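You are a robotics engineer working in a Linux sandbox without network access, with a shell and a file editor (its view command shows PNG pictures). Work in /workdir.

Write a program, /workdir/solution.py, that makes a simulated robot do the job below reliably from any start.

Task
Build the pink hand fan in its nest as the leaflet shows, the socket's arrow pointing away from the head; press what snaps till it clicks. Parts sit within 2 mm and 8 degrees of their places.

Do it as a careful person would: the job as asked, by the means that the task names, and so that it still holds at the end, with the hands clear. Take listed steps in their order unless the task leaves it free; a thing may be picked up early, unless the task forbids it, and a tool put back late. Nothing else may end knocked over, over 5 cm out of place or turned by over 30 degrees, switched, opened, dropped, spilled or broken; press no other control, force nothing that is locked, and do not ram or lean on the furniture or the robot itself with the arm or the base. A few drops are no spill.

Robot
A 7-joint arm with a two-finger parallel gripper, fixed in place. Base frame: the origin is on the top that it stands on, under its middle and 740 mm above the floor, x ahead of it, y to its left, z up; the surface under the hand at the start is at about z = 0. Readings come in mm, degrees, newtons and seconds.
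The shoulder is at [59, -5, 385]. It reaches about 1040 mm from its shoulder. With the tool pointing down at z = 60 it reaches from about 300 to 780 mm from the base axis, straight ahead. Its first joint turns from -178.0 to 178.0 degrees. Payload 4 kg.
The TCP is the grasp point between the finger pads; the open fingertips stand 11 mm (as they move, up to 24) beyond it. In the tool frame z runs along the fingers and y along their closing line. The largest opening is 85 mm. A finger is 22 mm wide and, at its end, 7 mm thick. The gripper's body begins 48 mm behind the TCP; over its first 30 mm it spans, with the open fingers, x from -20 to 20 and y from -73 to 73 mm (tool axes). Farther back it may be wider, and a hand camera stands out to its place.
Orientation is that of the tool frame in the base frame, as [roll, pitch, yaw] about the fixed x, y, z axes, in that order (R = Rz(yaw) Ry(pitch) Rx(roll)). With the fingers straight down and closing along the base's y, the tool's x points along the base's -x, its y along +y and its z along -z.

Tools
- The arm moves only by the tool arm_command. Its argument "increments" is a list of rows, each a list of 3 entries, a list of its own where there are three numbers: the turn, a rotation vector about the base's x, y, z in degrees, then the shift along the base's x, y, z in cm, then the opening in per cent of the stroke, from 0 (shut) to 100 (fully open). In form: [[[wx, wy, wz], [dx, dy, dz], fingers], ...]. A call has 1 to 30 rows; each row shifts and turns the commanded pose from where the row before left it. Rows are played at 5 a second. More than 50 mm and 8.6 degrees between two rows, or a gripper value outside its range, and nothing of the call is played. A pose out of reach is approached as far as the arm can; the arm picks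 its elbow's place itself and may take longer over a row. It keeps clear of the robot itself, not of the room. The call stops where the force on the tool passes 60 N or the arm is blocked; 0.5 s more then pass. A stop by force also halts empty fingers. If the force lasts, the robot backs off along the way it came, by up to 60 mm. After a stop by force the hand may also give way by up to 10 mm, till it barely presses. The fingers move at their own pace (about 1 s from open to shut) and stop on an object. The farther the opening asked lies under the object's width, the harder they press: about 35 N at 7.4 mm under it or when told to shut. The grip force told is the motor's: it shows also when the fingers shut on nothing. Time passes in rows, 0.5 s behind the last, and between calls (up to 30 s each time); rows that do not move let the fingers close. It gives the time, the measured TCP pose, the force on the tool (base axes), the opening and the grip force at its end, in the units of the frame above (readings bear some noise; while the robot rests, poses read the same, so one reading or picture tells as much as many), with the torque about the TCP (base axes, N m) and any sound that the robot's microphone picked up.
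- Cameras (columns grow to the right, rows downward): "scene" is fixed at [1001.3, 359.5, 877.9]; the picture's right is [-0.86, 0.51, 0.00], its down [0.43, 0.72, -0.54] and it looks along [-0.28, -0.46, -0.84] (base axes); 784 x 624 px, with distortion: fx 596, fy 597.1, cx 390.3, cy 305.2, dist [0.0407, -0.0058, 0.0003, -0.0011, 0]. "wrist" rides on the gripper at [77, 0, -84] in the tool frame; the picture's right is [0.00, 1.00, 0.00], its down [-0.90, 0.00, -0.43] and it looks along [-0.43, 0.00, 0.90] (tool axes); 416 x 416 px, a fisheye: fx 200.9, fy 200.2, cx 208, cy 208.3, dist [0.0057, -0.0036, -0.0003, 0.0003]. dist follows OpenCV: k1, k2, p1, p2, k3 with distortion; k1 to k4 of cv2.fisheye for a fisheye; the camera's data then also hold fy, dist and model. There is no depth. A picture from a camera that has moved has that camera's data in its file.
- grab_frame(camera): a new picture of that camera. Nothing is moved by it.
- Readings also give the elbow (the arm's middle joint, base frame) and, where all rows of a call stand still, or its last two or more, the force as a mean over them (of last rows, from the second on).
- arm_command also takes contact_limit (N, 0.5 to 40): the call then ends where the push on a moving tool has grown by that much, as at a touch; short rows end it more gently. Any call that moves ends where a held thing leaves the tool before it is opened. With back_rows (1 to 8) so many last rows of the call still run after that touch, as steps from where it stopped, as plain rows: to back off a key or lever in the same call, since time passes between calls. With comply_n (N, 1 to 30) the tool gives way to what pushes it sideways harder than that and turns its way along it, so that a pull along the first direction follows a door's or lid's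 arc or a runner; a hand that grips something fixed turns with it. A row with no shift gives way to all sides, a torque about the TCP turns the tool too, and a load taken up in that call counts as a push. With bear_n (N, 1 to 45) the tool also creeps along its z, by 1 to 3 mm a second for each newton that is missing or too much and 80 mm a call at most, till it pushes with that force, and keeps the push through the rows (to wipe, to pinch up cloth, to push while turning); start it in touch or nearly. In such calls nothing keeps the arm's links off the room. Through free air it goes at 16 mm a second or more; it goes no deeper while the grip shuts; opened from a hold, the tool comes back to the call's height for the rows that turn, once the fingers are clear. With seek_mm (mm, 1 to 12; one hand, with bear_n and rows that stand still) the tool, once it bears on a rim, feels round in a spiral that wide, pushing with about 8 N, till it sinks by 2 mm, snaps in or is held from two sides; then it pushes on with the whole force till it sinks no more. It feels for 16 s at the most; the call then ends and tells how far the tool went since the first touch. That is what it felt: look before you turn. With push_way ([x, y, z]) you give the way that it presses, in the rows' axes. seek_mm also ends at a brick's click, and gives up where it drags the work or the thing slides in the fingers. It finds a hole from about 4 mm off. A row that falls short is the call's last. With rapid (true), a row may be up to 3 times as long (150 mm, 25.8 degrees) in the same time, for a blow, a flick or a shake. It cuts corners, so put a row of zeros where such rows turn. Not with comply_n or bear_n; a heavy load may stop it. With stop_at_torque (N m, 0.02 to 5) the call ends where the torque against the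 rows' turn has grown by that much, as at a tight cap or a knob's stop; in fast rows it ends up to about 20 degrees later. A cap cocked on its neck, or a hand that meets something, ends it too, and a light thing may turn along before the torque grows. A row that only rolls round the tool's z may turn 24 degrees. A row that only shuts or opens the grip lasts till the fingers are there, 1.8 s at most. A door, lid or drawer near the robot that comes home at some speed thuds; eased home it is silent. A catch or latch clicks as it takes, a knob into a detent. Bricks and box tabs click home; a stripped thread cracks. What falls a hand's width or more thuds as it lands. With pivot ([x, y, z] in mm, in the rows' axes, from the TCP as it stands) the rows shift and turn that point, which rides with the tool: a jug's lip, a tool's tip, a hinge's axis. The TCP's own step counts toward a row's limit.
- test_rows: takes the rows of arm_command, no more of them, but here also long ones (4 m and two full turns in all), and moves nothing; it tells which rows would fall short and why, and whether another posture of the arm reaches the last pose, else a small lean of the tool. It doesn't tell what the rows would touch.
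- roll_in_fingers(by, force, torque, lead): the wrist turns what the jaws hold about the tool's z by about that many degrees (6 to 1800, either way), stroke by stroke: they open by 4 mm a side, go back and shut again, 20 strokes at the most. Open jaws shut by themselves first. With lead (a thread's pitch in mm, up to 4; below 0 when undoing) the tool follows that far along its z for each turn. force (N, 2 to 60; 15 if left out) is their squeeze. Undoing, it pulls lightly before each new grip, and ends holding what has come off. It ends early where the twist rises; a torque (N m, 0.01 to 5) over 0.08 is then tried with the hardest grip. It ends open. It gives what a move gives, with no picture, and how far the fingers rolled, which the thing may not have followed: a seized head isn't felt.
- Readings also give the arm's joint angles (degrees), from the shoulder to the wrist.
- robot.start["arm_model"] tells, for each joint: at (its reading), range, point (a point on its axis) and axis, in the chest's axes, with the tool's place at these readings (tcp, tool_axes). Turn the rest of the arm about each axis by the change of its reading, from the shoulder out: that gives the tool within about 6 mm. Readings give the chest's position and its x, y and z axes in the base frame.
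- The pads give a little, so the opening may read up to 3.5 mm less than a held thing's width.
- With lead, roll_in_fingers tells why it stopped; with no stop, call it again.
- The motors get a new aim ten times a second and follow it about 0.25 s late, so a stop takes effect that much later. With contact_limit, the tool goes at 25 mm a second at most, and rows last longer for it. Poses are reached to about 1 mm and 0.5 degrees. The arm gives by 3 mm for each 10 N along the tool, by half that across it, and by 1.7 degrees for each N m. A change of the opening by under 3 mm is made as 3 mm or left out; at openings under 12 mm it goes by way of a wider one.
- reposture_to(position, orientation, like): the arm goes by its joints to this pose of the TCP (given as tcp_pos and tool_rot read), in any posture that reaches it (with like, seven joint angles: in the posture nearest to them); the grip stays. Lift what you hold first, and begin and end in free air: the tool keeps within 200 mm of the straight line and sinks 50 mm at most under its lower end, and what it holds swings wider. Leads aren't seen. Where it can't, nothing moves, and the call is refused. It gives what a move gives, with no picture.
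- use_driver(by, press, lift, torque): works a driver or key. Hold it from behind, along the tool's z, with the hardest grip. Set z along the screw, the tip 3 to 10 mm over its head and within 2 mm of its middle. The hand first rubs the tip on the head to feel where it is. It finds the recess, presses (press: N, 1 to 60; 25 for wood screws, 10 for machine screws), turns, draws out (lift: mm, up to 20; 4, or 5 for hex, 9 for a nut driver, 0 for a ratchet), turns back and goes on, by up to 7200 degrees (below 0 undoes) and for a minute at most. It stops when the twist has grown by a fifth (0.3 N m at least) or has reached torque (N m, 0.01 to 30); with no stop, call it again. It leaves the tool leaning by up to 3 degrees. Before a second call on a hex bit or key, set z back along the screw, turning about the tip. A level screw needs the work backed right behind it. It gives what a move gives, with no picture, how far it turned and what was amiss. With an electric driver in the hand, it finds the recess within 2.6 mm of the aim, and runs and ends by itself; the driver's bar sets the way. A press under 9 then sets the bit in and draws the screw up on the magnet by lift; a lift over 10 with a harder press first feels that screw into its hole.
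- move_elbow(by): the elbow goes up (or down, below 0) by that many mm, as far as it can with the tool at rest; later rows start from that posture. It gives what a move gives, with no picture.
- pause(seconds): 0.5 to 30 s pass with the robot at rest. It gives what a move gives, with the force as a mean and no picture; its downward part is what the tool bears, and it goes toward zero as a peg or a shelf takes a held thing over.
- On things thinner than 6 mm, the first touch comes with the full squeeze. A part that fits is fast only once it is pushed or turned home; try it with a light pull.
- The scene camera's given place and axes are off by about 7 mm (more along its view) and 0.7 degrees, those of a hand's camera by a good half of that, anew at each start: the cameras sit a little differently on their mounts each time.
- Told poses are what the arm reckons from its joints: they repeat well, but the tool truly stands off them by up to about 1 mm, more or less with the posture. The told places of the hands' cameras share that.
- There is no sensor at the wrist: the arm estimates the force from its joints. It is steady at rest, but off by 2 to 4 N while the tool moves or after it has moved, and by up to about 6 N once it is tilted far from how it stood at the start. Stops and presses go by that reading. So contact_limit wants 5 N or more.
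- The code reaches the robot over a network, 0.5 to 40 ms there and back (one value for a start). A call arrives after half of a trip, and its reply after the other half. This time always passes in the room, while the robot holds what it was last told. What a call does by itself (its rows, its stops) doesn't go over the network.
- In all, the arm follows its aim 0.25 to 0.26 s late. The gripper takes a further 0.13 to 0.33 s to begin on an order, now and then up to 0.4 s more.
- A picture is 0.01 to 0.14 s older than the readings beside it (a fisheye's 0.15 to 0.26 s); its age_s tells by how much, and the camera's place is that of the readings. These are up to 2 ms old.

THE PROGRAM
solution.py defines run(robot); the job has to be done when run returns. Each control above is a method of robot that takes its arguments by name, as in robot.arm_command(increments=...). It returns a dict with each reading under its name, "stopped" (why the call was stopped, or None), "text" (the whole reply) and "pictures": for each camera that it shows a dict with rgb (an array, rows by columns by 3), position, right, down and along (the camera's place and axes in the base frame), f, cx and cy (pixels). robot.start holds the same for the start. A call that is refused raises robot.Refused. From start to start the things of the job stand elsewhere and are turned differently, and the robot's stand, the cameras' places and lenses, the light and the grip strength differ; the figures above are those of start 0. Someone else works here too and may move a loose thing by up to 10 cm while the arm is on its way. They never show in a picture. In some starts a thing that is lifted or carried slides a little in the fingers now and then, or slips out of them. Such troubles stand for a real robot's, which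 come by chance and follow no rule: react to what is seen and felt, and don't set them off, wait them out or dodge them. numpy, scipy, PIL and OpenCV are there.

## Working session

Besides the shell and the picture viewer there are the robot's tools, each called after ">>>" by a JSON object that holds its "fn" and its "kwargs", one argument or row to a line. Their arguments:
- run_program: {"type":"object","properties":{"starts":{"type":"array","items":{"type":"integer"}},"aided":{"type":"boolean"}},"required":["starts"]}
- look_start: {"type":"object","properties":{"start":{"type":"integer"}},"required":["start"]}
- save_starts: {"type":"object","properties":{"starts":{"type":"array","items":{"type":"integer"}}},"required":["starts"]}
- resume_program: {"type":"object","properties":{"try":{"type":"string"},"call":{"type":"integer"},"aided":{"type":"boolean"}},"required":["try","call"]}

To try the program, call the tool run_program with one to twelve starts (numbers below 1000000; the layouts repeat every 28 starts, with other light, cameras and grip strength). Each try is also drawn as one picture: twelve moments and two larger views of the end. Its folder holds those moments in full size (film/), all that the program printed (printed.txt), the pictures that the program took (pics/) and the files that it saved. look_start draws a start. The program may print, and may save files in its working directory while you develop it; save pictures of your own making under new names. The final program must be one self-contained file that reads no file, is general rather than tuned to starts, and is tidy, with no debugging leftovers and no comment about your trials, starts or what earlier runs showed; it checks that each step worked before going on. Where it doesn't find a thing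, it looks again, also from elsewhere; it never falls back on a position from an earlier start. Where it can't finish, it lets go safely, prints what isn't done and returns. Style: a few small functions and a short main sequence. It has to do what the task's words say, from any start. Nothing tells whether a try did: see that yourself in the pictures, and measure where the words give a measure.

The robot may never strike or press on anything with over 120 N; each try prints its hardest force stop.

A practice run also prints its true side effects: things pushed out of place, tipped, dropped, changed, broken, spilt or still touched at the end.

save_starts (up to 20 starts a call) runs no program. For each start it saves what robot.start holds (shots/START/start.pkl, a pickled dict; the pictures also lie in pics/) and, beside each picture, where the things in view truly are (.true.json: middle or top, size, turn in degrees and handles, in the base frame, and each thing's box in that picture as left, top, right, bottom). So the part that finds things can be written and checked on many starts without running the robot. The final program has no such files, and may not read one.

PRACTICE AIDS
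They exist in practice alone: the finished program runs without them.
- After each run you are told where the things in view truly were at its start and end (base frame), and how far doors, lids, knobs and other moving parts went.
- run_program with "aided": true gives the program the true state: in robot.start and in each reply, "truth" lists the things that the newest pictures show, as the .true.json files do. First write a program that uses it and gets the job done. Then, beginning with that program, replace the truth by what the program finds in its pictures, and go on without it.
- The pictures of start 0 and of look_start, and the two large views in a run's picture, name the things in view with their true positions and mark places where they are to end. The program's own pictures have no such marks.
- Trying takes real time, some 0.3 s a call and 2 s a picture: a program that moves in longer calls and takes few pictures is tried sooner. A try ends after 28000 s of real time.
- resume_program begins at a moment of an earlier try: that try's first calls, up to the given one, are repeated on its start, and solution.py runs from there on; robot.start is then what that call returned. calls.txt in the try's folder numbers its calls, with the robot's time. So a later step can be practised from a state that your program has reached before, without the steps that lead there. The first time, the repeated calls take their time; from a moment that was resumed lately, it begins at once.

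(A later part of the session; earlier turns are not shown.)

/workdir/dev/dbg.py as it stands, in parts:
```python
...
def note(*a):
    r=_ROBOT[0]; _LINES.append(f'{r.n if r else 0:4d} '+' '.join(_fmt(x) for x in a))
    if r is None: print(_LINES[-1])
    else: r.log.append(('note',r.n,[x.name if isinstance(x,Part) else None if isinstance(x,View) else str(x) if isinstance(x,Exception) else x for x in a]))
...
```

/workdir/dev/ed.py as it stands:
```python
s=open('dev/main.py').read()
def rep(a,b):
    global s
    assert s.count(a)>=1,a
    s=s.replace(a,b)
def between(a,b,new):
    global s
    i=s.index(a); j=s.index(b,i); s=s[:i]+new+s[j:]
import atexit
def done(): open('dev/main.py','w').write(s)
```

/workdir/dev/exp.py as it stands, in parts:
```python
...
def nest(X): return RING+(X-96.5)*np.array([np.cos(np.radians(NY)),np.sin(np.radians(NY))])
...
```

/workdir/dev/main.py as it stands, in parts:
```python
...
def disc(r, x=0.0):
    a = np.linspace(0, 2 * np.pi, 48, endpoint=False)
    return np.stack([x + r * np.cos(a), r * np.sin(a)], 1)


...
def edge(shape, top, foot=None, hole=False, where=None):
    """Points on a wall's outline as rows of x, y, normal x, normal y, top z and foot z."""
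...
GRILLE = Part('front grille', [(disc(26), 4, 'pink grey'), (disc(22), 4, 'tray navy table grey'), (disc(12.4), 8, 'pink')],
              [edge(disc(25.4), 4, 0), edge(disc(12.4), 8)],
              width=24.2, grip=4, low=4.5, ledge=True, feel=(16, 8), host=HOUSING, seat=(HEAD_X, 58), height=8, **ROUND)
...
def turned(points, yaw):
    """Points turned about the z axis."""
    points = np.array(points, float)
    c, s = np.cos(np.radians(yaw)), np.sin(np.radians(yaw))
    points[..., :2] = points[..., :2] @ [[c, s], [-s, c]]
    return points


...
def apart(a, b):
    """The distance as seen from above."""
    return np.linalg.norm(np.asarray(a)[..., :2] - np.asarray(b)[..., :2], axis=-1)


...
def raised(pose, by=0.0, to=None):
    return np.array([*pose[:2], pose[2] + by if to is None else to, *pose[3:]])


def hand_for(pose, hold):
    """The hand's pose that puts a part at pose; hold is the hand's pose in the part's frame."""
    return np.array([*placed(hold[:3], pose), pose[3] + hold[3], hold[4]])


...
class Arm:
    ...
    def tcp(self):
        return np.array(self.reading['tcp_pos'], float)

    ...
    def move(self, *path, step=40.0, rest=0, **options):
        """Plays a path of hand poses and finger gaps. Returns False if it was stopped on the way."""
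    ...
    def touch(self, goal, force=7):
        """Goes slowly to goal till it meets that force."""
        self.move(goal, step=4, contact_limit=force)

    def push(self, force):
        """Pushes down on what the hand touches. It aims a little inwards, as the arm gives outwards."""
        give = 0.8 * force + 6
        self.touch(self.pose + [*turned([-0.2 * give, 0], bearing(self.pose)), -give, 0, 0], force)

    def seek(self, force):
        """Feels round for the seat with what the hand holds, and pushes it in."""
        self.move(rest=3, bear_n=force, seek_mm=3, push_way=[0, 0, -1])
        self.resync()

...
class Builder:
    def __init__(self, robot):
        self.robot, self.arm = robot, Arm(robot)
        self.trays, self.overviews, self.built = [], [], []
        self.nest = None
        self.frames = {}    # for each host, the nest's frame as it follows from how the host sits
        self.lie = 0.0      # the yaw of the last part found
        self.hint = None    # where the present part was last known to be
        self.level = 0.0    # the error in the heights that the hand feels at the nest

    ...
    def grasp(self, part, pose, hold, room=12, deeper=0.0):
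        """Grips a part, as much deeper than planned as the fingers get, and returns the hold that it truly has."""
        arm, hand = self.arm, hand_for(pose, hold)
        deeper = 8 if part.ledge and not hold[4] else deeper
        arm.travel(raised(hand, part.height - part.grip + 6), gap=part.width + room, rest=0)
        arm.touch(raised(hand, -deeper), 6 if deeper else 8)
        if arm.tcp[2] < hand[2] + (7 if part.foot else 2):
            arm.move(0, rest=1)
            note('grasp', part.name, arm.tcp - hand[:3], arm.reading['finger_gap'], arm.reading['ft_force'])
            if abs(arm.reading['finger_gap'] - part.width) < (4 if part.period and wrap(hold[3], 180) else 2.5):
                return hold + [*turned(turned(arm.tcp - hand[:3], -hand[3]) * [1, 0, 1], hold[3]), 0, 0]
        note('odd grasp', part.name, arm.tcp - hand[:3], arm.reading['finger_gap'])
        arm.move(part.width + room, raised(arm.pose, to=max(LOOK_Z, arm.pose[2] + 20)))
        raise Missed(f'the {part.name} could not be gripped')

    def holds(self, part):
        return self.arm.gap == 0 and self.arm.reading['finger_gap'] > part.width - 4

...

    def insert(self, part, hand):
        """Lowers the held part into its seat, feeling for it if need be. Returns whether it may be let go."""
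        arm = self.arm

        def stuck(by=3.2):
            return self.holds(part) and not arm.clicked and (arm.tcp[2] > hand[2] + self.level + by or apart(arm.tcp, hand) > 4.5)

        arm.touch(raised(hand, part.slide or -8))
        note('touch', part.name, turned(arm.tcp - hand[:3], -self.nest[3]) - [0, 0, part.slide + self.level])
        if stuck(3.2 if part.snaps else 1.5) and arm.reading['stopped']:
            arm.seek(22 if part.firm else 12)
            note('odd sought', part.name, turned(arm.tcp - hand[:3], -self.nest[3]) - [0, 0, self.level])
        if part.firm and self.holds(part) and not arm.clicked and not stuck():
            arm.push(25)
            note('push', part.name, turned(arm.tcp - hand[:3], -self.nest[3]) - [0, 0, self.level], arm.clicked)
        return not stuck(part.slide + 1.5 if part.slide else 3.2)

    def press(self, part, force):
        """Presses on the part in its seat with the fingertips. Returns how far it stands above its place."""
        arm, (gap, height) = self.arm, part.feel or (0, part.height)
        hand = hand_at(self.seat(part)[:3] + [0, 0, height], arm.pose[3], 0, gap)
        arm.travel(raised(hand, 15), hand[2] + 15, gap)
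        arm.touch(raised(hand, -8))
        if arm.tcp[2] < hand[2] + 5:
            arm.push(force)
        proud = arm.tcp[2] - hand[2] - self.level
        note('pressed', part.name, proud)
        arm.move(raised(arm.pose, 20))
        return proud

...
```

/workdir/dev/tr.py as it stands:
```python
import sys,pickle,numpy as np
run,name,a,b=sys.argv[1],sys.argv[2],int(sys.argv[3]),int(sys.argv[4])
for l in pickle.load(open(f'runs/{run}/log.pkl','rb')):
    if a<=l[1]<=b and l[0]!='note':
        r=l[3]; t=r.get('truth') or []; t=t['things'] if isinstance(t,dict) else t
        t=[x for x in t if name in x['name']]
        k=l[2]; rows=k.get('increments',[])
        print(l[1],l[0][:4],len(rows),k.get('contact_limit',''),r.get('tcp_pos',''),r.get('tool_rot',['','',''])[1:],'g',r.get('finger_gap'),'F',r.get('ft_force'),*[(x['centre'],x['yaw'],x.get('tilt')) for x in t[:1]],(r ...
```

```bash
cd /workdir && cat > /tmp/e5.py <<'EOF'
exec(open('dev/ed.py').read())
rep("[edge(disc(25.4), 4, 0), edge(disc(12.4), 8)]","[edge(disc(23), 4, hole=True), edge(disc(12.4), 8)]")
rep("""        arm, hand = self.arm, hand_for(pose, hold)
        deeper = 8""","""        arm, hold = self.arm, raised(hold, self.level)
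        hand = hand_for(pose, hold)
        deeper = 8""")
between("    def insert(self","    def press(self",'''    def insert(self, part, hand):
        """Lowers the held part into its seat, feeling for it if need be. Returns whether it may be let go."""
        arm, hand = self.arm, raised(hand, part.slide)

        def stuck(by=3.2):
            return self.holds(part) and not arm.clicked and (arm.tcp[2] > hand[2] + by or apart(arm.tcp, hand) > 4.5)

        arm.touch(hand if part.slide else raised(hand, -8))
        note('touch', part.name, turned(arm.tcp - hand[:3], -self.nest[3]))
        if stuck(3.2 if part.snaps else 1.5):
            arm.seek(22 if part.firm else 12)
            note('odd sought', part.name, turned(arm.tcp - hand[:3], -self.nest[3]))
            if part.slide and arm.tcp[2] < hand[2]:
                arm.move(raised(arm.pose, to=hand[2]))
        if part.firm and self.holds(part) and not arm.clicked and not stuck():
            arm.push(25)
            note('push', part.name, turned(arm.tcp - hand[:3], -self.nest[3]), arm.clicked)
        return not stuck(1.5 if part.slide else 3.2)

''')
rep("the error in the heights that the hand feels at the nest","the error in the heights that the hand feels")
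done()
EOF
python /tmp/e5.py; grep -E "cover" runs/035_start{40,37}/log.txt | cut -c1-120 | tail -22;  python dev/tr.py 035_start37 'handle cover' 234 238 | cut -c1-170; python dev/tr.py 035_start35 'housing' 102 108 | cut -c1-170; python dev/tr.py 035_start30 'shell' 23 31 | cut -c1-170
```

```text
runs/035_start40/log.txt: 264 candidate handle cover 0.79 [604.2 -282.2 4.00 83.31]
runs/035_start40/log.txt: 266 fit handle cover 0.83 [604.5 -280.6 4.00 83.28] True
runs/035_start40/log.txt: 269 grasp handle cover [-0.02 -0.26 -0.63] 39.90 [-0.40 -1.30 3.00]
runs/035_start40/log.txt: 271 carried handle cover None 39.90
runs/035_start40/log.txt: 272 touch handle cover [0.06 -0.39 7.48]
runs/035_start40/log.txt: 273 odd sought handle cover [0.86 1.12 2.08]
runs/035_start40/log.txt: 274 push handle cover [0.96 0.62 2.08] False
runs/035_start40/log.txt: 279 pressed handle cover -0.12
runs/035_start37/log.txt: 228 candidate handle cover 0.73 [579.1 161.6 4.00 136.1]
runs/035_start37/log.txt: 230 fit handle cover 0.79 [579.8 161.0 4.00 136.1] True
runs/035_start37/log.txt: 233 grasp handle cover [0.18 -0.12 -0.13] 40.00 [1.00 0.50 0.20]
runs/035_start37/log.txt: 235 carried handle cover None 40.00
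runs/035_start37/log.txt: 236 touch handle cover [0.21 -0.13 7.18]
runs/035_start37/log.txt: 237 odd sought handle cover [1.42 -0.34 6.08]
runs/035_start37/log.txt: 237 odd put back handle cover
runs/035_start37/log.txt: 239 carried handle cover None 40.00
runs/035_start37/log.txt: 244 fit handle cover 0.78 [579.7 162.9 4.00 135.6] True
runs/035_start37/log.txt: 247 grasp handle cover [0.11 0.03 0.07] 40.00 [0.10 1.20 0.40]
runs/035_start37/log.txt: 249 carried handle cover None 40.00
runs/035_start37/log.txt: 250 touch handle cover [0.13 -0.20 8.18]
runs/035_start37/log.txt: 251 odd sought handle cover [1.75 0.02 2.68]
runs/035_start37/log.txt: 252 push handle cover [1.68 0.09 1.48] True
234 arm_ 5  [580.0, 161.1, 104.9] [0.2, 136.3] g 40.0 F [-0.2, 1.0, 1.0] ([579.0, 161.0, 84.0], 136.0, 0)  
235 arm_ 13  [480.8, 390.0, 105.3] [0.0, 134.7] g 40.0 F [-1.3, -0.2, -0.9] ([480.0, 390.0, 84.0], 135.0, 0)  
236 arm_ 13 7 [481.2, 390.4, 70.5] [0.2, 134.7] g 40.0 F [-0.7, 1.6, 2.7] ([481.0, 390.0, 44.0], 135.0, 1) stopped in row 11: the force on the tool 
237 arm_ 3  [480.5, 391.4, 69.4] [0.5, 134.6] g 40.0 F [-4.8, -10.4, 13.0] ([480.0, 392.0, 43.0], 134.0, 1)  
238 arm_ 3  [480.1, 397.1, 100.9] [0.0, 134.1] g 40.0 F [-0.3, 1.3, -1.7] ([479.0, 397.0, 75.0], 134.0, 1)  
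102 arm_ 5 8 [652.0, 257.1, 64.2] [0.1, -5.3] g 67.3 F [-1.1, 0.4, 1.6] ([651.0, 249.0, 31.0], 85.0, 0)  
103 arm_ 2  [652.0, 257.2, 64.5] [0.1, -5.3] g 56.0 F [-1.1, 0.4, 1.8] ([651.0, 248.0, 31.0], 85.0, 0)  
104 arm_ 3  [651.7, 257.5, 105.5] [0.1, -5.3] g 56.0 F [-1.0, 1.3, 1.4] ([650.0, 248.0, 72.0], 85.0, 0)  
105 arm_ 11  [665.3, 82.4, 105.9] [-0.1, -0.4] g 55.7 F [-0.9, 0.2, 2.0] ([665.0, 73.0, 74.0], 84.0, 0)  
106 arm_ 12 7 [666.7, 83.4, 75.1] [0.0, -0.5] g 55.7 F [0.4, 1.1, 1.6] ([666.0, 74.0, 43.0], 84.0, 0) stopped in row 11: the force on the tool 
107 arm_ 3  [667.9, 83.2, 73.0] [0.0, -0.3] g 55.7 F [-1.9, 3.3, 9.0] ([666.0, 74.0, 42.0], 82.0, 3)  
108 arm_ 3  [666.5, 83.1, 99.9] [-0.2, -0.8] g 55.7 F [-1.2, 1.1, 1.0] ([664.0, 74.0, 68.0], 82.0, 3)  
23 arm_ 4 8 [700.4, -271.6, 29.6] [-0.1, 88.3] g 52.4 F [0.4, 2.4, 2.5] ([700.0, -272.0, 11.0], 89.0, 0)  
24 arm_ 2  [700.5, -271.6, 29.8] [0.0, 88.3] g 40.0 F [0.3, 2.4, 2.7] ([700.0, -272.0, 11.0], 88.0, 0)  
25 arm_ 3  [700.1, -271.3, 70.9] [-0.1, 88.3] g 40.0 F [-1.5, 0.0, 1.7] ([700.0, -272.0, 52.0], 88.0, 0)  
26 arm_ 13  [615.0, -61.3, 70.8] [0.0, 89.8] g 40.0 F [0.5, -1.2, 1.1] ([615.0, -63.0, 48.0], 90.0, 1)  
27 arm_ 7 7 [615.5, -61.3, 54.1] [0.4, 89.9] g 40.0 F [-1.5, -2.6, 1.9] ([615.0, -63.0, 32.0], 90.0, 0) stopped in row 7: the force on the tool  
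28 arm_ 3  [615.6, -60.1, 53.5] [0.9, 90.5] g 40.0 F [-10.2, -5.6, 12.6] ([615.0, -62.0, 32.0], 90.0, 0)  
29 arm_ 2  [615.6, -60.1, 53.6] [0.9, 90.4] g 43.5 F [-1.0, -0.9, 1.5] ([615.0, -62.0, 32.0], 90.0, 0)  
30 arm_ 3  [618.5, -55.2, 80.6] [0.9, 90.4] g 43.5 F [0.8, 1.0, 0.9] ([615.0, -62.0, 32.0], 90.0, 0)  
31 arm_ 6  [617.4, -59.4, 74.3] [-0.3, 90.5] g 30.8 F [0.5, 0.4, 1.1] ([615.0, -62.0, 32.0], 90.0, 0)  
```

```bash
cd /workdir && ls && wc -l dev/main.py && sed -n 1,330p dev/main.py
```

```text
dev
pics
runs
shots
solution.py
start0
v
910 dev/main.py
"""Builds the hand fan in its nest, in the order of the leaflet.

Lengths are in mm, angles in degrees. A part's own frame has its origin under its middle, x towards
the fan's head and z up; the nest's frame is that of the seated handle shell, at table height.
A pose of a thing is [x, y, z, yaw]. A pose of the hand is [x, y, z, yaw, lean], taken at the TCP:
yaw is the side on which the camera rides, and a positive lean lowers the camera.
"""
from dataclasses import dataclass
from itertools import product

import cv2
import numpy as np
from scipy.optimize import least_squares
from scipy.spatial.transform import Rotation as Rot

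SHOULDER = np.array([60.0, 0.0, 385.0])
WRIST_TO_TCP = 309.5
WRIST_RANGE = (252.0, 724.0)   # distances from shoulder to wrist at which the arm works well
STROKE = 85.0
CAMERA_AHEAD = 77.0            # from the TCP along the tool's x
TRAY_FLOOR = 4.0
HIGH_Z = 370.0                 # TCP height at which the hand passes over the leaflet
LOOK_Z = 90.0                  # TCP height at which open fingertips clear the whole fan
LOOSE_TOP = 38.0               # height of the nest's cradle and of the loose parts, but for the housing
HEAD_X = 96.5                  # from the middle of the shell to the axis of the head


class Failed(Exception):
    """A step did not work."""


class Missed(Failed):
    """The hand does not hold the part."""


# ---------------------------------------------------------------- shapes and parts

def disc(r, x=0.0):
    a = np.linspace(0, 2 * np.pi, 48, endpoint=False)
    return np.stack([x + r * np.cos(a), r * np.sin(a)], 1)


def box(length, width, x=0.0, y=0.0, r=0.0):
    a = np.radians(np.linspace(0, 90, 7) + 90 * np.arange(4)[:, None])
    corners = np.array([[1, 1], [-1, 1], [-1, -1], [1, -1]]) * [length / 2 - r, width / 2 - r]
    return (corners[:, None] + r * np.stack([np.cos(a), np.sin(a)], -1)).reshape(-1, 2) + [x, y]


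def edge(shape, top, foot=None, hole=False, where=None):
    """Points on a wall's outline as rows of x, y, normal x, normal y, top z and foot z."""
    ring = np.vstack([shape, shape[:1]])
    run = np.r_[0, np.cumsum(np.linalg.norm(np.diff(ring, axis=0), axis=1))]
    n = int(np.clip(run[-1] / 1.5, 32, 160))

    def at(s):
        return np.stack([np.interp(s, run, c) for c in ring.T], 1)

    s = (np.arange(n) + 0.5) * run[-1] / n
    along = at(s + 0.6) - at(s - 0.6)
    size = np.linalg.norm(along, axis=1)
    normal = along[:, ::-1] / size[:, None] * ([-1, 1] if hole else [1, -1])
    rows = np.column_stack([at(s), normal, np.full(n, top), np.full(n, top if foot is None else foot)])
    return rows[(size > 1.17) & (True if where is None else where(*at(s).T))]


def roller_edge(length, r, where=None):
    """The outline of a cylinder that lies along x."""
    rows = edge(box(length, 2 * r), r, where=where)
    rows[:, 4:] += np.sqrt(np.maximum(r * r - rows[:, 1:2] ** 2, 0))
    return rows


@dataclass(eq=False)
class Part:
    name: str
    patches: list           # how it looks from above: (outline, height, colours), the first being its body
    edges: list             # outlines for the fine fit
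    width: float = 0.0      # between the fingers
    grip: float = 0.0       # height of the fingertips when it is held for fitting
    low: float = 0.0        # the lowest that the fingertips may go beside it
    seat: tuple = ()        # x and z of its origin in the nest
    height: float = 0.0
    period: int = 0         # it looks the same after this turn; 0 if it is round
    marks: tuple = ()       # bright points that show which way it faces
    around: str = 'tray navy table'
    snaps: bool = False
    firm: bool = False      # it sits firmly enough in the fingers to be pushed home with them
    slide: float = 0.0      # the way that it sinks by itself, where the fingers can't follow
    spare: float = 4.0      # how far the fingers may open at its seat
    lean: int = 0           # the most that the hand may lean while fitting it
    turns: tuple = (0,)     # the yaws of the hand against the part with which it may be fitted
    askew: int = 15         # the most that the fingers may stand askew when they only fetch it
    ledge: bool = False     # the fingertips are set down on it, at the height of the grip
    feel: tuple = ()        # the gap and the height at which the fingertips rest on it, unless shut on its top
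    setback: float = 0.0    # how far behind it the hand stands to look at it
    fallen: tuple = ()      # its shapes when it has tipped over, with x towards the end that has to rise
    foot: float = 0.0       # of such a shape: from its origin to the end on which it will stand
    host: 'Part' = None     # the part in which it is seated, unless that is the nest

    @property
    def faces(self):
        """Whether it matters which way it is turned."""
        return bool(self.period or self.marks)


HANDLE = box(120, 40, r=6)
ROUND = dict(turns=range(-90, 91, 5), askew=90, setback=CAMERA_AHEAD)
NEST = Part('nest', [(box(220, 90, 31.5), 12, 'grey'), (box(130, 54), 12, 'black')],
            [edge(box(220.3, 90.6, 31.5), 8, where=lambda x, y: x > -55),
             edge(disc(28.6, HEAD_X), 19.5, 8, hole=True),
             edge(box(200, 53.6), 25, 8, where=lambda x, y: abs(x) < 33)], period=360)
SHELL = Part('handle shell', [(HANDLE, 13, 'pink')],
             [edge(HANDLE, 13, where=lambda x, y: abs(y) > 10)],
             width=40, grip=3, low=1.5, feel=(31, 13), seat=(0, 25), height=13, period=360, lean=20,
             marks=[(x, s * y, 12) for x, y in ((-36, 14.5), (9, 16.5)) for s in (-1, 1)])
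BLOCK = Part('socket block', [(box(8, 20), 19, 'navy'), (box(6, 9), 19, None)], 
             [edge(box(8, 20), 19, 1.5), edge(np.array([[2.9, -4.3], [2.9, 4.3], [-3.6, 0]]), 19)],
             width=20, grip=13.5, low=3, host=SHELL, seat=(-53.3, 26.5), height=19, period=360, around='tray table',
             marks=[(2.3, -2.5, 19), (2.3, 2.5, 19)])
CELL = Part('battery cell', [(box(65, 18), 9, 'teal')], [roller_edge(65, 9)],
            width=17.7, grip=4.5, low=4, host=SHELL, seat=(-13.5, 26.3), height=18, period=180, slide=7.8, setback=45,
            around='tray navy table black')
CLIP = Part('cell clip', [(box(14, 24), 15, 'black')], [edge(box(14, 24), 14.5, 12)],
            width=24, grip=8.5, low=3, host=SHELL, seat=(-13.6, 32.5), height=15, period=180, snaps=True, firm=True)
BOARD = Part('switch board', [(box(23, 31), 1.6, 'green table brass'), (box(13, 13), 8, 'grey brass')],
             [edge(box(23, 31), 1.2, -0.5), edge(box(12, 12), 6.8)],
             width=12, grip=3.6, low=3, host=SHELL, seat=(34.2, 34.3), height=11, period=180, feel=(16, 4.2))
BUTTON = Part('button cap', [(disc(6), 9.5, 'pink')], [edge(disc(5.5), 9.5, -0.5)],
              width=11.7, grip=4, low=2, host=SHELL, seat=(34.2, 41.5), height=11, snaps=True, firm=True,
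              turns=range(-90, 91, 5), askew=90)
HOUSING = Part('head housing', [(disc(27.9), 54, 'pink'), (disc(17), 54, None)],
               [edge(disc(24), 50, hole=True), edge(disc(10.6), 28),
                edge(box(40, 15.2, -30), 37.5, where=lambda x, y: abs(x + 37) < 3)],
               width=55, grip=41, low=39.5, feel=(46, 54), seat=(HEAD_X, 8), height=54, lean=12,
               turns=(-90, 90), askew=90, setback=CAMERA_AHEAD,
               marks=[(x, y, 37.5) for x in (-44, -41, -38) for y in np.arange(-8, 8.5)])
TIPPED_MOTOR = Part('motor', [(box(19, 16), 9, 'grey')], [roller_edge(18, 7.8, lambda x, y: abs(y) < 6)],
                    width=15.8, grip=3, low=1.5, height=16, period=360,
                    marks=list(product((10.5, 14.5, 15.5), (-0.7, 0, 0.7), [8])),
                    around='tray navy table black', askew=30, setback=CAMERA_AHEAD, foot=12.7)
MOTOR = Part('motor', [(disc(7.7), 22, 'grey'), (disc(3), 22, None)], [edge(disc(7.5), 22)],
             width=15.8, grip=14.5, low=8, host=HOUSING, seat=(HEAD_X, 25.7), height=29, slide=5.3, spare=1.7,
             fallen=(TIPPED_MOTOR,), **ROUND)
IMPELLER = Part('impeller', [(disc(21), 9, 'grey'), (disc(9), 9, 'grey')], [edge(disc(6.1), 17)],
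                width=13.5, grip=8.5, low=9.5, ledge=True, host=HOUSING, seat=(HEAD_X, 40), height=17, snaps=True, firm=True, **ROUND)
GRILLE = Part('front grille', [(disc(26), 4, 'pink grey'), (disc(22), 4, 'tray navy table grey'), (disc(12.4), 8, 'pink')],
              [edge(disc(23), 4, hole=True), edge(disc(12.4), 8)],
              width=24.2, grip=4, low=4.5, ledge=True, feel=(16, 8), host=HOUSING, seat=(HEAD_X, 58), height=8, **ROUND)
CAP = Part('display cap', [(disc(12), 7, 'black')], [edge(disc(12), 7, 4)],
           width=23.8, grip=3.5, low=2, host=GRILLE, seat=(HEAD_X, 61), height=8, snaps=True, **ROUND)
RING = Part('front ring', [(disc(29.5), 9, 'grey'), (disc(23), 9, 'tray navy table')],
            [edge(disc(28.1), 10)],
            width=56.8, grip=6.5, low=6.5, feel=(46, 10), host=HOUSING, seat=(HEAD_X, 58.5), height=10, snaps=True, **ROUND)
COVER = Part('handle cover', [(HANDLE, 16, 'pink')], [edge(box(116, 38.7, 1, r=6), 16, where=lambda x, y: x < 50), edge(disc(6.5, 34.2), 16, hole=True)],
             width=40, grip=8, low=6.5, host=SHELL, seat=(-0.4, 33), height=18, period=360, lean=12, snaps=True, firm=True,
             marks=[(-34.2, 0, 18)])
STEPS = [SHELL, BLOCK, CELL, CLIP, BOARD, BUTTON, HOUSING, MOTOR, IMPELLER, GRILLE, CAP, RING, COVER]

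TABLE = np.array([60.0, 85.0, 77.0])
COLOURS = {
    'table': [TABLE, (40, 60, 55), (80, 108, 98)],
    'tray': [(48, 114, 182), (75, 135, 205), (105, 155, 220), (28, 85, 140)],
    'pink': [(245, 190, 192), (200, 150, 153), (120, 85, 87), (128, 100, 118), (60, 38, 41), (225, 205, 208)],
    'navy': [(42, 72, 128), (20, 43, 90), (62, 90, 150)],
    'teal': [(45, 160, 152), (25, 125, 118)],
    'green': [(55, 110, 65), (34, 78, 47)],
    'black': [(64, 66, 69), (36, 37, 39)],
    'grey': [(145, 149, 157), (102, 109, 123), (122, 128, 126), (215, 220, 222)],
    'brass': [(215, 180, 70), (150, 130, 80)],
}


def wrap(angle, period=360):
    return (angle + period / 2) % period - period / 2


def turned(points, yaw):
    """Points turned about the z axis."""
    points = np.array(points, float)
    c, s = np.cos(np.radians(yaw)), np.sin(np.radians(yaw))
    points[..., :2] = points[..., :2] @ [[c, s], [-s, c]]
    return points


def placed(points, pose):
    return turned(points, pose[3]) + pose[:3]


def apart(a, b):
    """The distance as seen from above."""
    return np.linalg.norm(np.asarray(a)[..., :2] - np.asarray(b)[..., :2], axis=-1)


def radius(part):
    return np.linalg.norm(part.patches[0][0], axis=1).max()


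def hand_rotation(yaw, lean):
    return Rot.from_euler('xyz', [180, lean, yaw], degrees=True)


def tip_length(gap):
    """How far the fingertips stand beyond the TCP."""
    return np.interp(gap, [12.5, 26, 42.2, 53, 64.4, 75, 85], [23.8, 23.6, 21.9, 20.1, 17.5, 14.5, 10.8])


# ---------------------------------------------------------------- seeing

def colour_features(rgb):
    r, g, b = np.log(np.moveaxis(np.asarray(rgb, np.float32), -1, 0) + 12)
    return np.stack([r - g, 1.3 * (b - g), 0.45 * g], -1)


PALETTE = colour_features([c for shades in COLOURS.values() for c in shades])
PALETTE_NAMES = np.array([name for name, shades in COLOURS.items() for _ in shades])


def white_balance(rgb):
    """Gains that bring the green table top to its known colour."""
    pixels = cv2.blur(rgb, (3, 3)).reshape(-1, 3).astype(float)
    r, g, b = pixels.T
    return TABLE / np.median(pixels[(g > 1.15 * r) & (g < 2 * r) & (g > 0.98 * b) & (g < 1.5 * b) & (g > 25)], 0)


class View:
    """A picture, the camera that took it and, for the wrist camera, the hand that is in its way."""

    def __init__(self, picture, reading=None, mount=np.zeros(6), gains=None):
        self.picture, self.reading = picture, reading
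        self.gains = white_balance(picture['rgb']) if gains is None else gains
        self.rgb = (picture['rgb'] * self.gains).astype(np.float32)
        self.given = Rot.from_matrix(np.array([picture[k] for k in ('right', 'down', 'along')], float).T)
        self.remount(mount)

    def remount(self, mount):
        """Corrects the camera's place by a turn and a shift in its own axes."""
        self.origin = self.picture['position'] + self.given.apply(mount[3:])
        self.axes = (self.given * Rot.from_rotvec(mount[:3], degrees=True)).as_matrix()

    def project(self, points):
        x, y, z = np.moveaxis((points - self.origin) @ self.axes, -1, 0)
        p, k = self.picture, self.picture['dist']
        if p['model'] == 'fisheye':
            r = np.hypot(x, y) + 1e-9
            t = np.arctan2(r, z)
            scale = t * np.polyval([*k[3::-1], 1], t * t) / r
        else:
            z = np.maximum(z, 0.7 * np.hypot(x, y))
            scale = np.polyval([k[1], k[0], 1], (x * x + y * y) / z ** 2) / z
        return np.stack([p['cx'] + p['f'] * x * scale, p['cy'] + p['fy'] * y * scale], -1)

    def shows(self, points):
        """Which points are in the picture and not behind the fingers."""
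        h, w = self.rgb.shape[:2]
        off = self.project(points) - [w / 2, h / 2]
        if self.reading is None:
            return np.all(abs(off) < [w / 2 - 2, h / 2 - 2], -1)
        seen = np.linalg.norm(off, axis=-1) < w / 2 - 4
        tool = Rot.from_euler('xyz', self.reading['tool_rot'], degrees=True).as_matrix()
        eye, ray = (self.origin - self.reading['tcp_pos']) @ tool, (points - self.origin) @ tool
        gap = self.reading['finger_gap']
        for face in (11, -11):
            share = (face - eye[0]) / np.minimum(ray[..., 0], -1e-6)
            _, y, z = np.moveaxis(eye + np.minimum(share, 1)[..., None] * ray, -1, 0)
            seen &= (share > 1) | (z > tip_length(gap) + 3) | ((abs(y) < gap / 2 - 2) & (z > -30))
        return seen

    def sample(self, pixels):
        pixels = pixels.astype(np.float32)
        return cv2.remap(self.rgb, pixels[..., 0], pixels[..., 1], cv2.INTER_CUBIC).clip(0)

    def colours(self, points):
        """The names of the colours at a grid of points."""
        features = colour_features(self.sample(self.project(points)))
        nearest = np.argmax(features @ PALETTE.T - 0.5 * (PALETTE ** 2).sum(1), -1)
        return np.where(self.shows(points), PALETTE_NAMES[nearest], '')


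def grid(centre, z, half, step):
    a = np.arange(-int(half / step), int(half / step) + 1) * step
    return np.stack(np.broadcast_arrays(centre[0] + a, centre[1] + a[:, None], z), -1)


def stencil(part, yaw, slant, half, step):
    """Masks of a part from above, each with the colours that belong there.

    What lies 1 mm under the top of its body is seen shifted by slant.
    """
    top = part.patches[0][1]

    def fill(shape, heights, grow):
        points = np.vstack([turned(shape, yaw) + (top - z) * slant for z in heights])
        mask = np.zeros((2 * half + 1,) * 2, np.uint8)
        cv2.fillConvexPoly(mask, cv2.convexHull(np.int32((points / step + half) * 16)), 1, shift=4)
        kernel = cv2.getStructuringElement(cv2.MORPH_ELLIPSE, (2 * abs(grow) + 1,) * 2)
        return (cv2.dilate if grow > 0 else cv2.erode)(mask, kernel) > 0

    body = part.patches[0][0]
    masks = [(fill(body, (0, top), 4) & ~fill(body, (0, top), 1), part.around)]
    for shape, z, colours in part.patches:
        masks = [(mask & ~fill(shape, [z], 0), names) for mask, names in masks] + [(fill(shape, [z], -1), colours)]
    return [(np.float32(mask / max(mask.sum(), 1)), colours) for mask, colours in masks if colours]


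def match(view, part, centre, spread, step=1.0):
    """The likeliest pose of an upright part within radius of centre, and its score from 0 to 1."""
    top = part.patches[0][1]
    slant = (view.origin[:2] - centre[:2]) / view.origin[2]
    half = int((radius(part) + top * np.linalg.norm(slant)) / step) + 6
    points = grid(centre, TRAY_FLOOR + top, spread + half * step, step)
    names = view.colours(points)
    maps = {colours: np.float32(np.isin(names, colours.split())) for _, colours in stencil(part, 0, slant, half, step)}
    best = 0.0, None
    for yaw in range(0, max(part.period, 1), 6 if half * step > 45 else 10):
        score = cv2.blur(np.prod([cv2.matchTemplate(maps[colours], mask, cv2.TM_CCORR)
                                  for mask, colours in stencil(part, yaw, slant, half, step)], 0), (3, 3))
        i, j = np.unravel_index(score.argmax(), score.shape)
        if score[i, j] > best[0]:
            best = score[i, j], np.array([*points[i + half, j + half, :2], 0, yaw])
    return best


def floor_height(view, part, pose):
    """The height of what a part lies on: a tray, the cell's dark rest or the table."""
    body, top, _ = part.patches[0]
    rim = edge(body, top)
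    names = view.colours(placed(np.column_stack([rim[:, :2] + 5 * rim[:, 2:4], rim[:, 4]]), pose)[None])
    if np.isin(names, ['tray', 'navy']).mean() > 0.4:
        return TRAY_FLOOR
    return 3.0 if part is CELL and (names == 'black').mean() > 0.2 else 0.0
```

```bash
cd /workdir && sed -n 330,640p dev/main.py
```

```text
    return 3.0 if part is CELL and (names == 'black').mean() > 0.2 else 0.0


def edge_points(view, rows, pose):
    """The outline as this view sees it: a wall that faces the camera ends at its foot."""
    points = placed(rows[:, [0, 1, 4]], pose)
    normals = turned(rows[:, 2:4], pose[3])
    facing = ((view.origin - points)[:, :2] * normals).sum(1) > 0
    points[facing, 2] = pose[2] + rows[facing, 5]
    return points, np.column_stack([normals, 0 * facing])


def measure_edge(view, rows, pose, reach):
    """Finds an outline within reach pixels: its points in the part's frame, the pixels and their normals."""
    points, normals = edge_points(view, rows, pose)
    seen = view.shows(points) & view.shows(points + 2 * normals)
    if seen.sum() < 3:
        return np.zeros((0, 3)), np.zeros((0, 2)), np.zeros((0, 2))
    points, normals = points[seen], normals[seen]
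    pixels = view.project(points)
    along = view.project(points + 0.1 * turned(normals, 90)) - pixels
    along /= np.linalg.norm(along, axis=1, keepdims=True)
    across = turned(along, 90)
    offsets = np.arange(-reach - 1.5, reach + 1.6, 0.25)
    lines = pixels[:, None] + offsets[:, None] * across[:, None]
    profiles = sum(view.sample(lines + k * along[:, None]) ** 1.5 for k in (-1, 0, 1))
    contrast = np.median(profiles[:, offsets < -1].mean(1) - profiles[:, offsets > 1].mean(1), 0)
    slope = (profiles[:, :-6] - profiles[:, 6:]) @ contrast
    offsets = offsets[3:-3]
    i = np.argmax((slope * np.exp(-0.5 * (offsets / (reach + 1)) ** 2))[:, 1:-1], 1) + 1
    before, peak, after = (slope[np.arange(len(i)), i + k] for k in (-1, 0, 1))
    shift = offsets[i] + 0.25 * np.clip(0.5 * (before - after) / np.minimum(before - 2 * peak + after, -1e-6), -2, 2)
    good = (peak > 0.2 * np.median(abs(peak))) & (abs(shift) < reach + 0.3)
    own = turned(points - pose[:3], -pose[3])
    return own[good], (pixels + shift[:, None] * across)[good], across[good]


def refine(views, part, pose, free=(0, 1, 3), mount=None, reaches=(5, 3, 2, 1.5)):
    """Fits a part's edges in the views, and the camera's mount too if one is given.

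    Returns the pose, the mount and the share of the edges that was found where it belongs.
    """
    pose, free = np.array(pose, float), list(free)
    extra = 0 if mount is None else 6

    def unpack(d):
        moved = pose.copy()
        moved[free] += d[:len(free)]
        if extra:
            for view in views:
                view.remount(mount + d[-6:])
        return moved

    def misfit(d):
        moved = unpack(d)
        return np.concatenate([((view.project(placed(own, moved)) - pixels) * across).sum(1) - d[len(free)]
                               for view, (own, pixels, across) in found] + [0.05 * d[:len(free) + 1]]
                              + ([(mount + d[-6:]) * [1, 1, 1, .1, .1, .1]] if extra else []))

    for reach in reaches:
        found = [(view, measure_edge(view, rows, pose, reach)) for view in views for rows in part.edges]
        fit = least_squares(misfit, np.zeros(len(free) + 1 + extra), loss='cauchy', f_scale=reach / 5)
        pose = unpack(fit.x)
        mount = mount + fit.x[-6:] if extra else None
    count = sum(len(own) for _, (own, _, _) in found)
    shown = sum(view.shows(edge_points(view, rows, pose)[0]).sum() for view in views for rows in part.edges)
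    return pose, mount, (abs(fit.fun[:count]) < 0.7).sum() / max(shown, 10)


def redness(view, part, poses):
    """How bright the places of the part's marks are at each pose. Red tells them best from their surroundings."""
    return view.sample(view.project(np.array([placed(part.marks, pose) for pose in poses])))[..., 0].mean(1)


def has_hole(view, pose):
    """Tells the cover from the shell, which has the same outline."""
    red = view.sample(view.project(placed([[[34, 0, 15], [-34, 0, 15]]], pose)))[0, :, 0]
    return red.min() < 0.45 * red.max()


def locate(view, part, centre, spread, yaw, step=1.0):
    """How well an upright loose part shows near centre, from 0 to 1, and its exact pose.

    Of the yaws at which the part looks the same, it takes the one nearest yaw.
    """
    score, pose = match(view, part, centre, spread, step)
    if score < 0.4:
        return 0.0, pose
    pose[2:] = floor_height(view, part, pose), pose[3] if part.period else yaw
    if part is HOUSING:
        pose = refine([view], part, pose, (0, 1), reaches=(3, 3, 2))[0]
        pose[3] = np.argmax(redness(view, part, [[*pose[:3], turn] for turn in range(360)]))
    fits = [refine([view], part, pose + [0, 0, 0, turn], (0, 1, 3) if part.faces else (0, 1),
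                   reaches=(5 if part.period else 3, 3, 2, 2, 1.5)) for turn in (0, 180)[:1 + (part.period == 360)]]
    pose, _, share = max(fits, key=lambda fit: fit[2] * redness(view, part, [fit[0]])[0]) if part.marks else fits[0]
    pose[3] = yaw + wrap(pose[3] - yaw, part.period or 360)
    if part in (SHELL, COVER) and has_hole(view, pose) != (part is COVER):
        return 0.0, pose
    return score * share, pose


def candidates(views, shapes, need):
    """Shapes and their poses in overview pictures, the likeliest first."""
    found = [(*locate(view, shape, view.origin[:2] + offset, 62, 0, 1.25), shape)
             for view, shape, offset in product(views, shapes, product((-120, 0, 120), repeat=2))]
    best = []
    for quality, pose, shape in sorted(found, key=lambda f: -f[0]):
        if quality > need and not any(kind is shape and apart(pose, other) < 15 for kind, other in best):
            note('candidate', shape.name, quality, pose)
            best.append((shape, pose))
    return best[:2 + len(shapes)]


def find_trays(view):
    """The middles of the blue trays."""
    points = grid((400, 0), TRAY_FLOOR, 750, 4)
    blue = cv2.morphologyEx(np.uint8(view.colours(points) == 'tray'), cv2.MORPH_OPEN, np.ones((3, 3)))
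    blobs = cv2.findContours(blue, cv2.RETR_EXTERNAL, cv2.CHAIN_APPROX_SIMPLE)[0]
    boxes = [cv2.minAreaRect(blob) for blob in blobs if 20000 < 16 * cv2.contourArea(blob) < 80000]
    return [points[0, 0, :2] + 4 * np.array(middle) for middle, size, _ in boxes if 4 * max(size) < 310]


# ---------------------------------------------------------------- moving

def bearing(point):
    return np.degrees(np.arctan2(point[1] - SHOULDER[1], point[0] - SHOULDER[0]))


def reachable(pose, margin=0, shifts=0):
    """Whether the arm reaches a hand pose, or that pose with each of the shifts."""
    wrist = shifts + pose[:3] - hand_rotation(*pose[3:]).apply([0, 0, WRIST_TO_TCP])
    distance = np.linalg.norm(wrist - SHOULDER, axis=-1)
    return (WRIST_RANGE[0] + margin < distance) & (distance < WRIST_RANGE[1] - margin)


def within_reach(pose, margin=0):
    """The nearest hand pose on the same bearing that the arm reaches."""
    pose = np.array(pose, float)
    step = turned([-5 if np.linalg.norm(pose[:2]) > 500 else 5, 0], bearing(pose))
    for _ in range(60):
        if not reachable(pose, margin):
            pose[:2] += step
    return pose


def hand_at(tip, yaw, lean, gap):
    """The hand's pose that puts the middle of the fingertips at tip."""
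    return np.array([*(tip - hand_rotation(yaw, lean).apply([0, 0, tip_length(gap)])), yaw, lean])


def raised(pose, by=0.0, to=None):
    return np.array([*pose[:2], pose[2] + by if to is None else to, *pose[3:]])


def hand_for(pose, hold):
    """The hand's pose that puts a part at pose; hold is the hand's pose in the part's frame."""
    return np.array([*placed(hold[:3], pose), pose[3] + hold[3], hold[4]])


def stance(part, poses, turns, most_lean, setback=0.0):
    """The least leaning hold with which the hand reaches a part at all those poses, or None."""
    def twist(turn):
        return max(abs(wrap(pose[3] + turn - bearing(pose))) for pose in poses)

    def cost(option):
        askew = abs(wrap(option[0], 180)) * (2.5 if part.period else 0.02)
        return abs(option[1]) + askew + 40 * (abs(option[0]) > 90) + 0.002 * twist(option[0])

    turns = [turn + half for turn in turns for half in (0, 180) if twist(turn + half) <= 175]
    for turn, lean in sorted(product(turns, range(-most_lean, most_lean + 1, 2)), key=cost):
        height = max(part.grip, part.low + 11 * abs(np.sin(np.radians(lean)))) if lean else part.grip
        hold = hand_at(turned([-setback, 0, height], turn), turn, lean, part.width)
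        if all(reachable(raised(hand_for(pose, hold), up)) for pose in poses for up in (0, 100)):
            return hold


def any_stance(part, pose, setback=0.0):
    hold = stance(part, [pose], range(-part.askew, part.askew + 1, 5), 32, setback)
    if hold is None:
        raise Failed(f'the {part.name} is out of reach')
    return hold


class Arm:
    """Moves the hand through poses. It keeps track of what the arm was last told, as rows are relative."""

    def __init__(self, robot):
        self.robot, self.reading = robot, robot.start
        self.gap = robot.start['finger_gap']
        self.mount, self.gains, self.home, self.clicked = np.zeros(6), None, None, False
        self.resync()

    @property
    def tcp(self):
        return np.array(self.reading['tcp_pos'], float)

    @property
    def rotation(self):
        return Rot.from_euler('xyz', self.reading['tool_rot'], degrees=True)

    @property
    def tip(self):
        return self.tcp + self.rotation.apply([0, 0, tip_length(self.reading['finger_gap'])])

    def resync(self):
        self.aim, self.aim_rotation, self.moves = self.tcp, self.rotation, 1
        _, lean, yaw = self.reading['tool_rot']
        wrist = bearing(self.tcp) + self.reading['joint angles'][6]
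        self.pose = np.array([*self.tcp, wrist + wrap(yaw - wrist), lean])

    def rows_to(self, goal, step):
        goal = np.array(goal, float)
        goal[3] = bearing(goal) + wrap(goal[3] - bearing(goal))
        way = goal - self.pose
        count = int(np.ceil(max(np.linalg.norm(way[:3]) / step, np.linalg.norm(way[3:]) / 7.5, 1)))
        for pose in np.linspace(self.pose, goal, count + 1)[1:]:
            rotation = hand_rotation(*pose[3:])
            turn = (rotation * self.aim_rotation.inv()).as_rotvec(degrees=True)
            yield [turn.tolist(), ((pose[:3] - self.aim) / 10).tolist(), self.opening]
            self.aim, self.aim_rotation = pose[:3], rotation
        self.pose = goal

    @property
    def opening(self):
        return float(np.clip(100 * self.gap / STROKE, 0, 100))

    def move(self, *path, step=40.0, rest=0, **options):
        """Plays a path of hand poses and finger gaps. Returns False if it was stopped on the way."""
        rows, still = [], [[0, 0, 0], [0, 0, 0]]
        for item in path:
            if np.ndim(item):
                rows += self.rows_to(item, step)
            else:
                self.gap = item
                rows.append(still + [self.opening])
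        rows += [still + [self.opening]] * rest
        for i in range(0, len(rows), 30):
            self.reading = self.robot.arm_command(increments=rows[i:i + 30], **options)
            self.clicked |= 'snap' in self.reading['text'].partition('heard')[2]
            if self.reading['stopped'] or 'out of reach' in self.reading['text']:
                self.resync()
                return False
        if not options and any(np.ndim(item) for item in path):
            self.moves = min(self.moves + 1, 6)
            self.aim = self.aim + (self.tcp - self.aim) / self.moves
            slip = (self.rotation * self.aim_rotation.inv()).as_rotvec()
            self.aim_rotation = Rot.from_rotvec(slip / self.moves) * self.aim_rotation
        return True

    def travel(self, goal, height=LOOK_Z, gap=None, step=40, rest=3):
        """Goes up, across at that height or more, and down to goal."""
        height = max(height, goal[2], self.pose[2])
        path = [raised(self.pose, to=height)] if height > self.pose[2] + 2 else []
        path += [] if gap is None else [gap]
        path += [within_reach(raised(goal, to=height))] + ([goal] if goal[2] < height else [])
        return self.move(*path, step=step, rest=rest)

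    def touch(self, goal, force=7):
        """Goes slowly to goal till it meets that force."""
        self.move(goal, step=4, contact_limit=force)

    def push(self, force):
        """Pushes down on what the hand touches. It aims a little inwards, as the arm gives outwards."""
        give = 0.8 * force + 6
        self.touch(self.pose + [*turned([-0.2 * give, 0], bearing(self.pose)), -give, 0, 0], force)

    def seek(self, force):
        """Feels round for the seat with what the hand holds, and pushes it in."""
        self.move(rest=3, bear_n=force, seek_mm=3, push_way=[0, 0, -1])
        self.resync()

    def swing_to(self, point):
        """Goes high above a point, with little twisting of the wrist."""
        self.move(within_reach(raised(self.pose, to=max(HIGH_Z, self.pose[2]))))
        twist = np.clip(self.pose[3] - bearing(self.pose), -165, 165)
        self.move(within_reach([*point[:2], HIGH_Z, bearing(point) + twist, 0], margin=30))

    def unwind(self):
        """Takes the posture with the elbow up and the wrist least twisted, high above its home."""
        self.swing_to(self.home)
        yaw, turn = self.home[3], bearing(self.tcp)
        self.reading = self.robot.reposture_to(position=self.tcp.tolist(), orientation=[180, 0, wrap(yaw)],
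                                               like=[turn, 40, 0, 80, 0, 60, wrap(yaw - turn)])
        self.resync()

    def look(self):
        view = View(self.robot.grab_frame(camera='wrist')['pictures']['wrist'], self.reading, self.mount, self.gains)
        self.gains = view.gains
        return view

    def look_at(self, point, yaw, z=LOOK_Z, lean=0, setback=CAMERA_AHEAD):
        """A picture with open fingers from above point, or from as near to there as the arm gets."""
        goal = within_reach([*(point[:2] - turned([setback, 0], yaw)), z, yaw, lean])
        flipped = abs(self.reading['joint angles'][4]) > 100
        if flipped or not self.travel(goal, gap=STROKE):
            note('odd unwind', flipped)
            self.unwind()
            if not self.travel(goal, gap=STROKE):
                raise Failed('the hand did not get to where it should look from')
        return self.look()


# ---------------------------------------------------------------- the job

class Builder:
    def __init__(self, robot):
        self.robot, self.arm = robot, Arm(robot)
        self.trays, self.overviews, self.built = [], [], []
        self.nest = None
        self.frames = {}    # for each host, the nest's frame as it follows from how the host sits
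        self.lie = 0.0      # the yaw of the last part found
```

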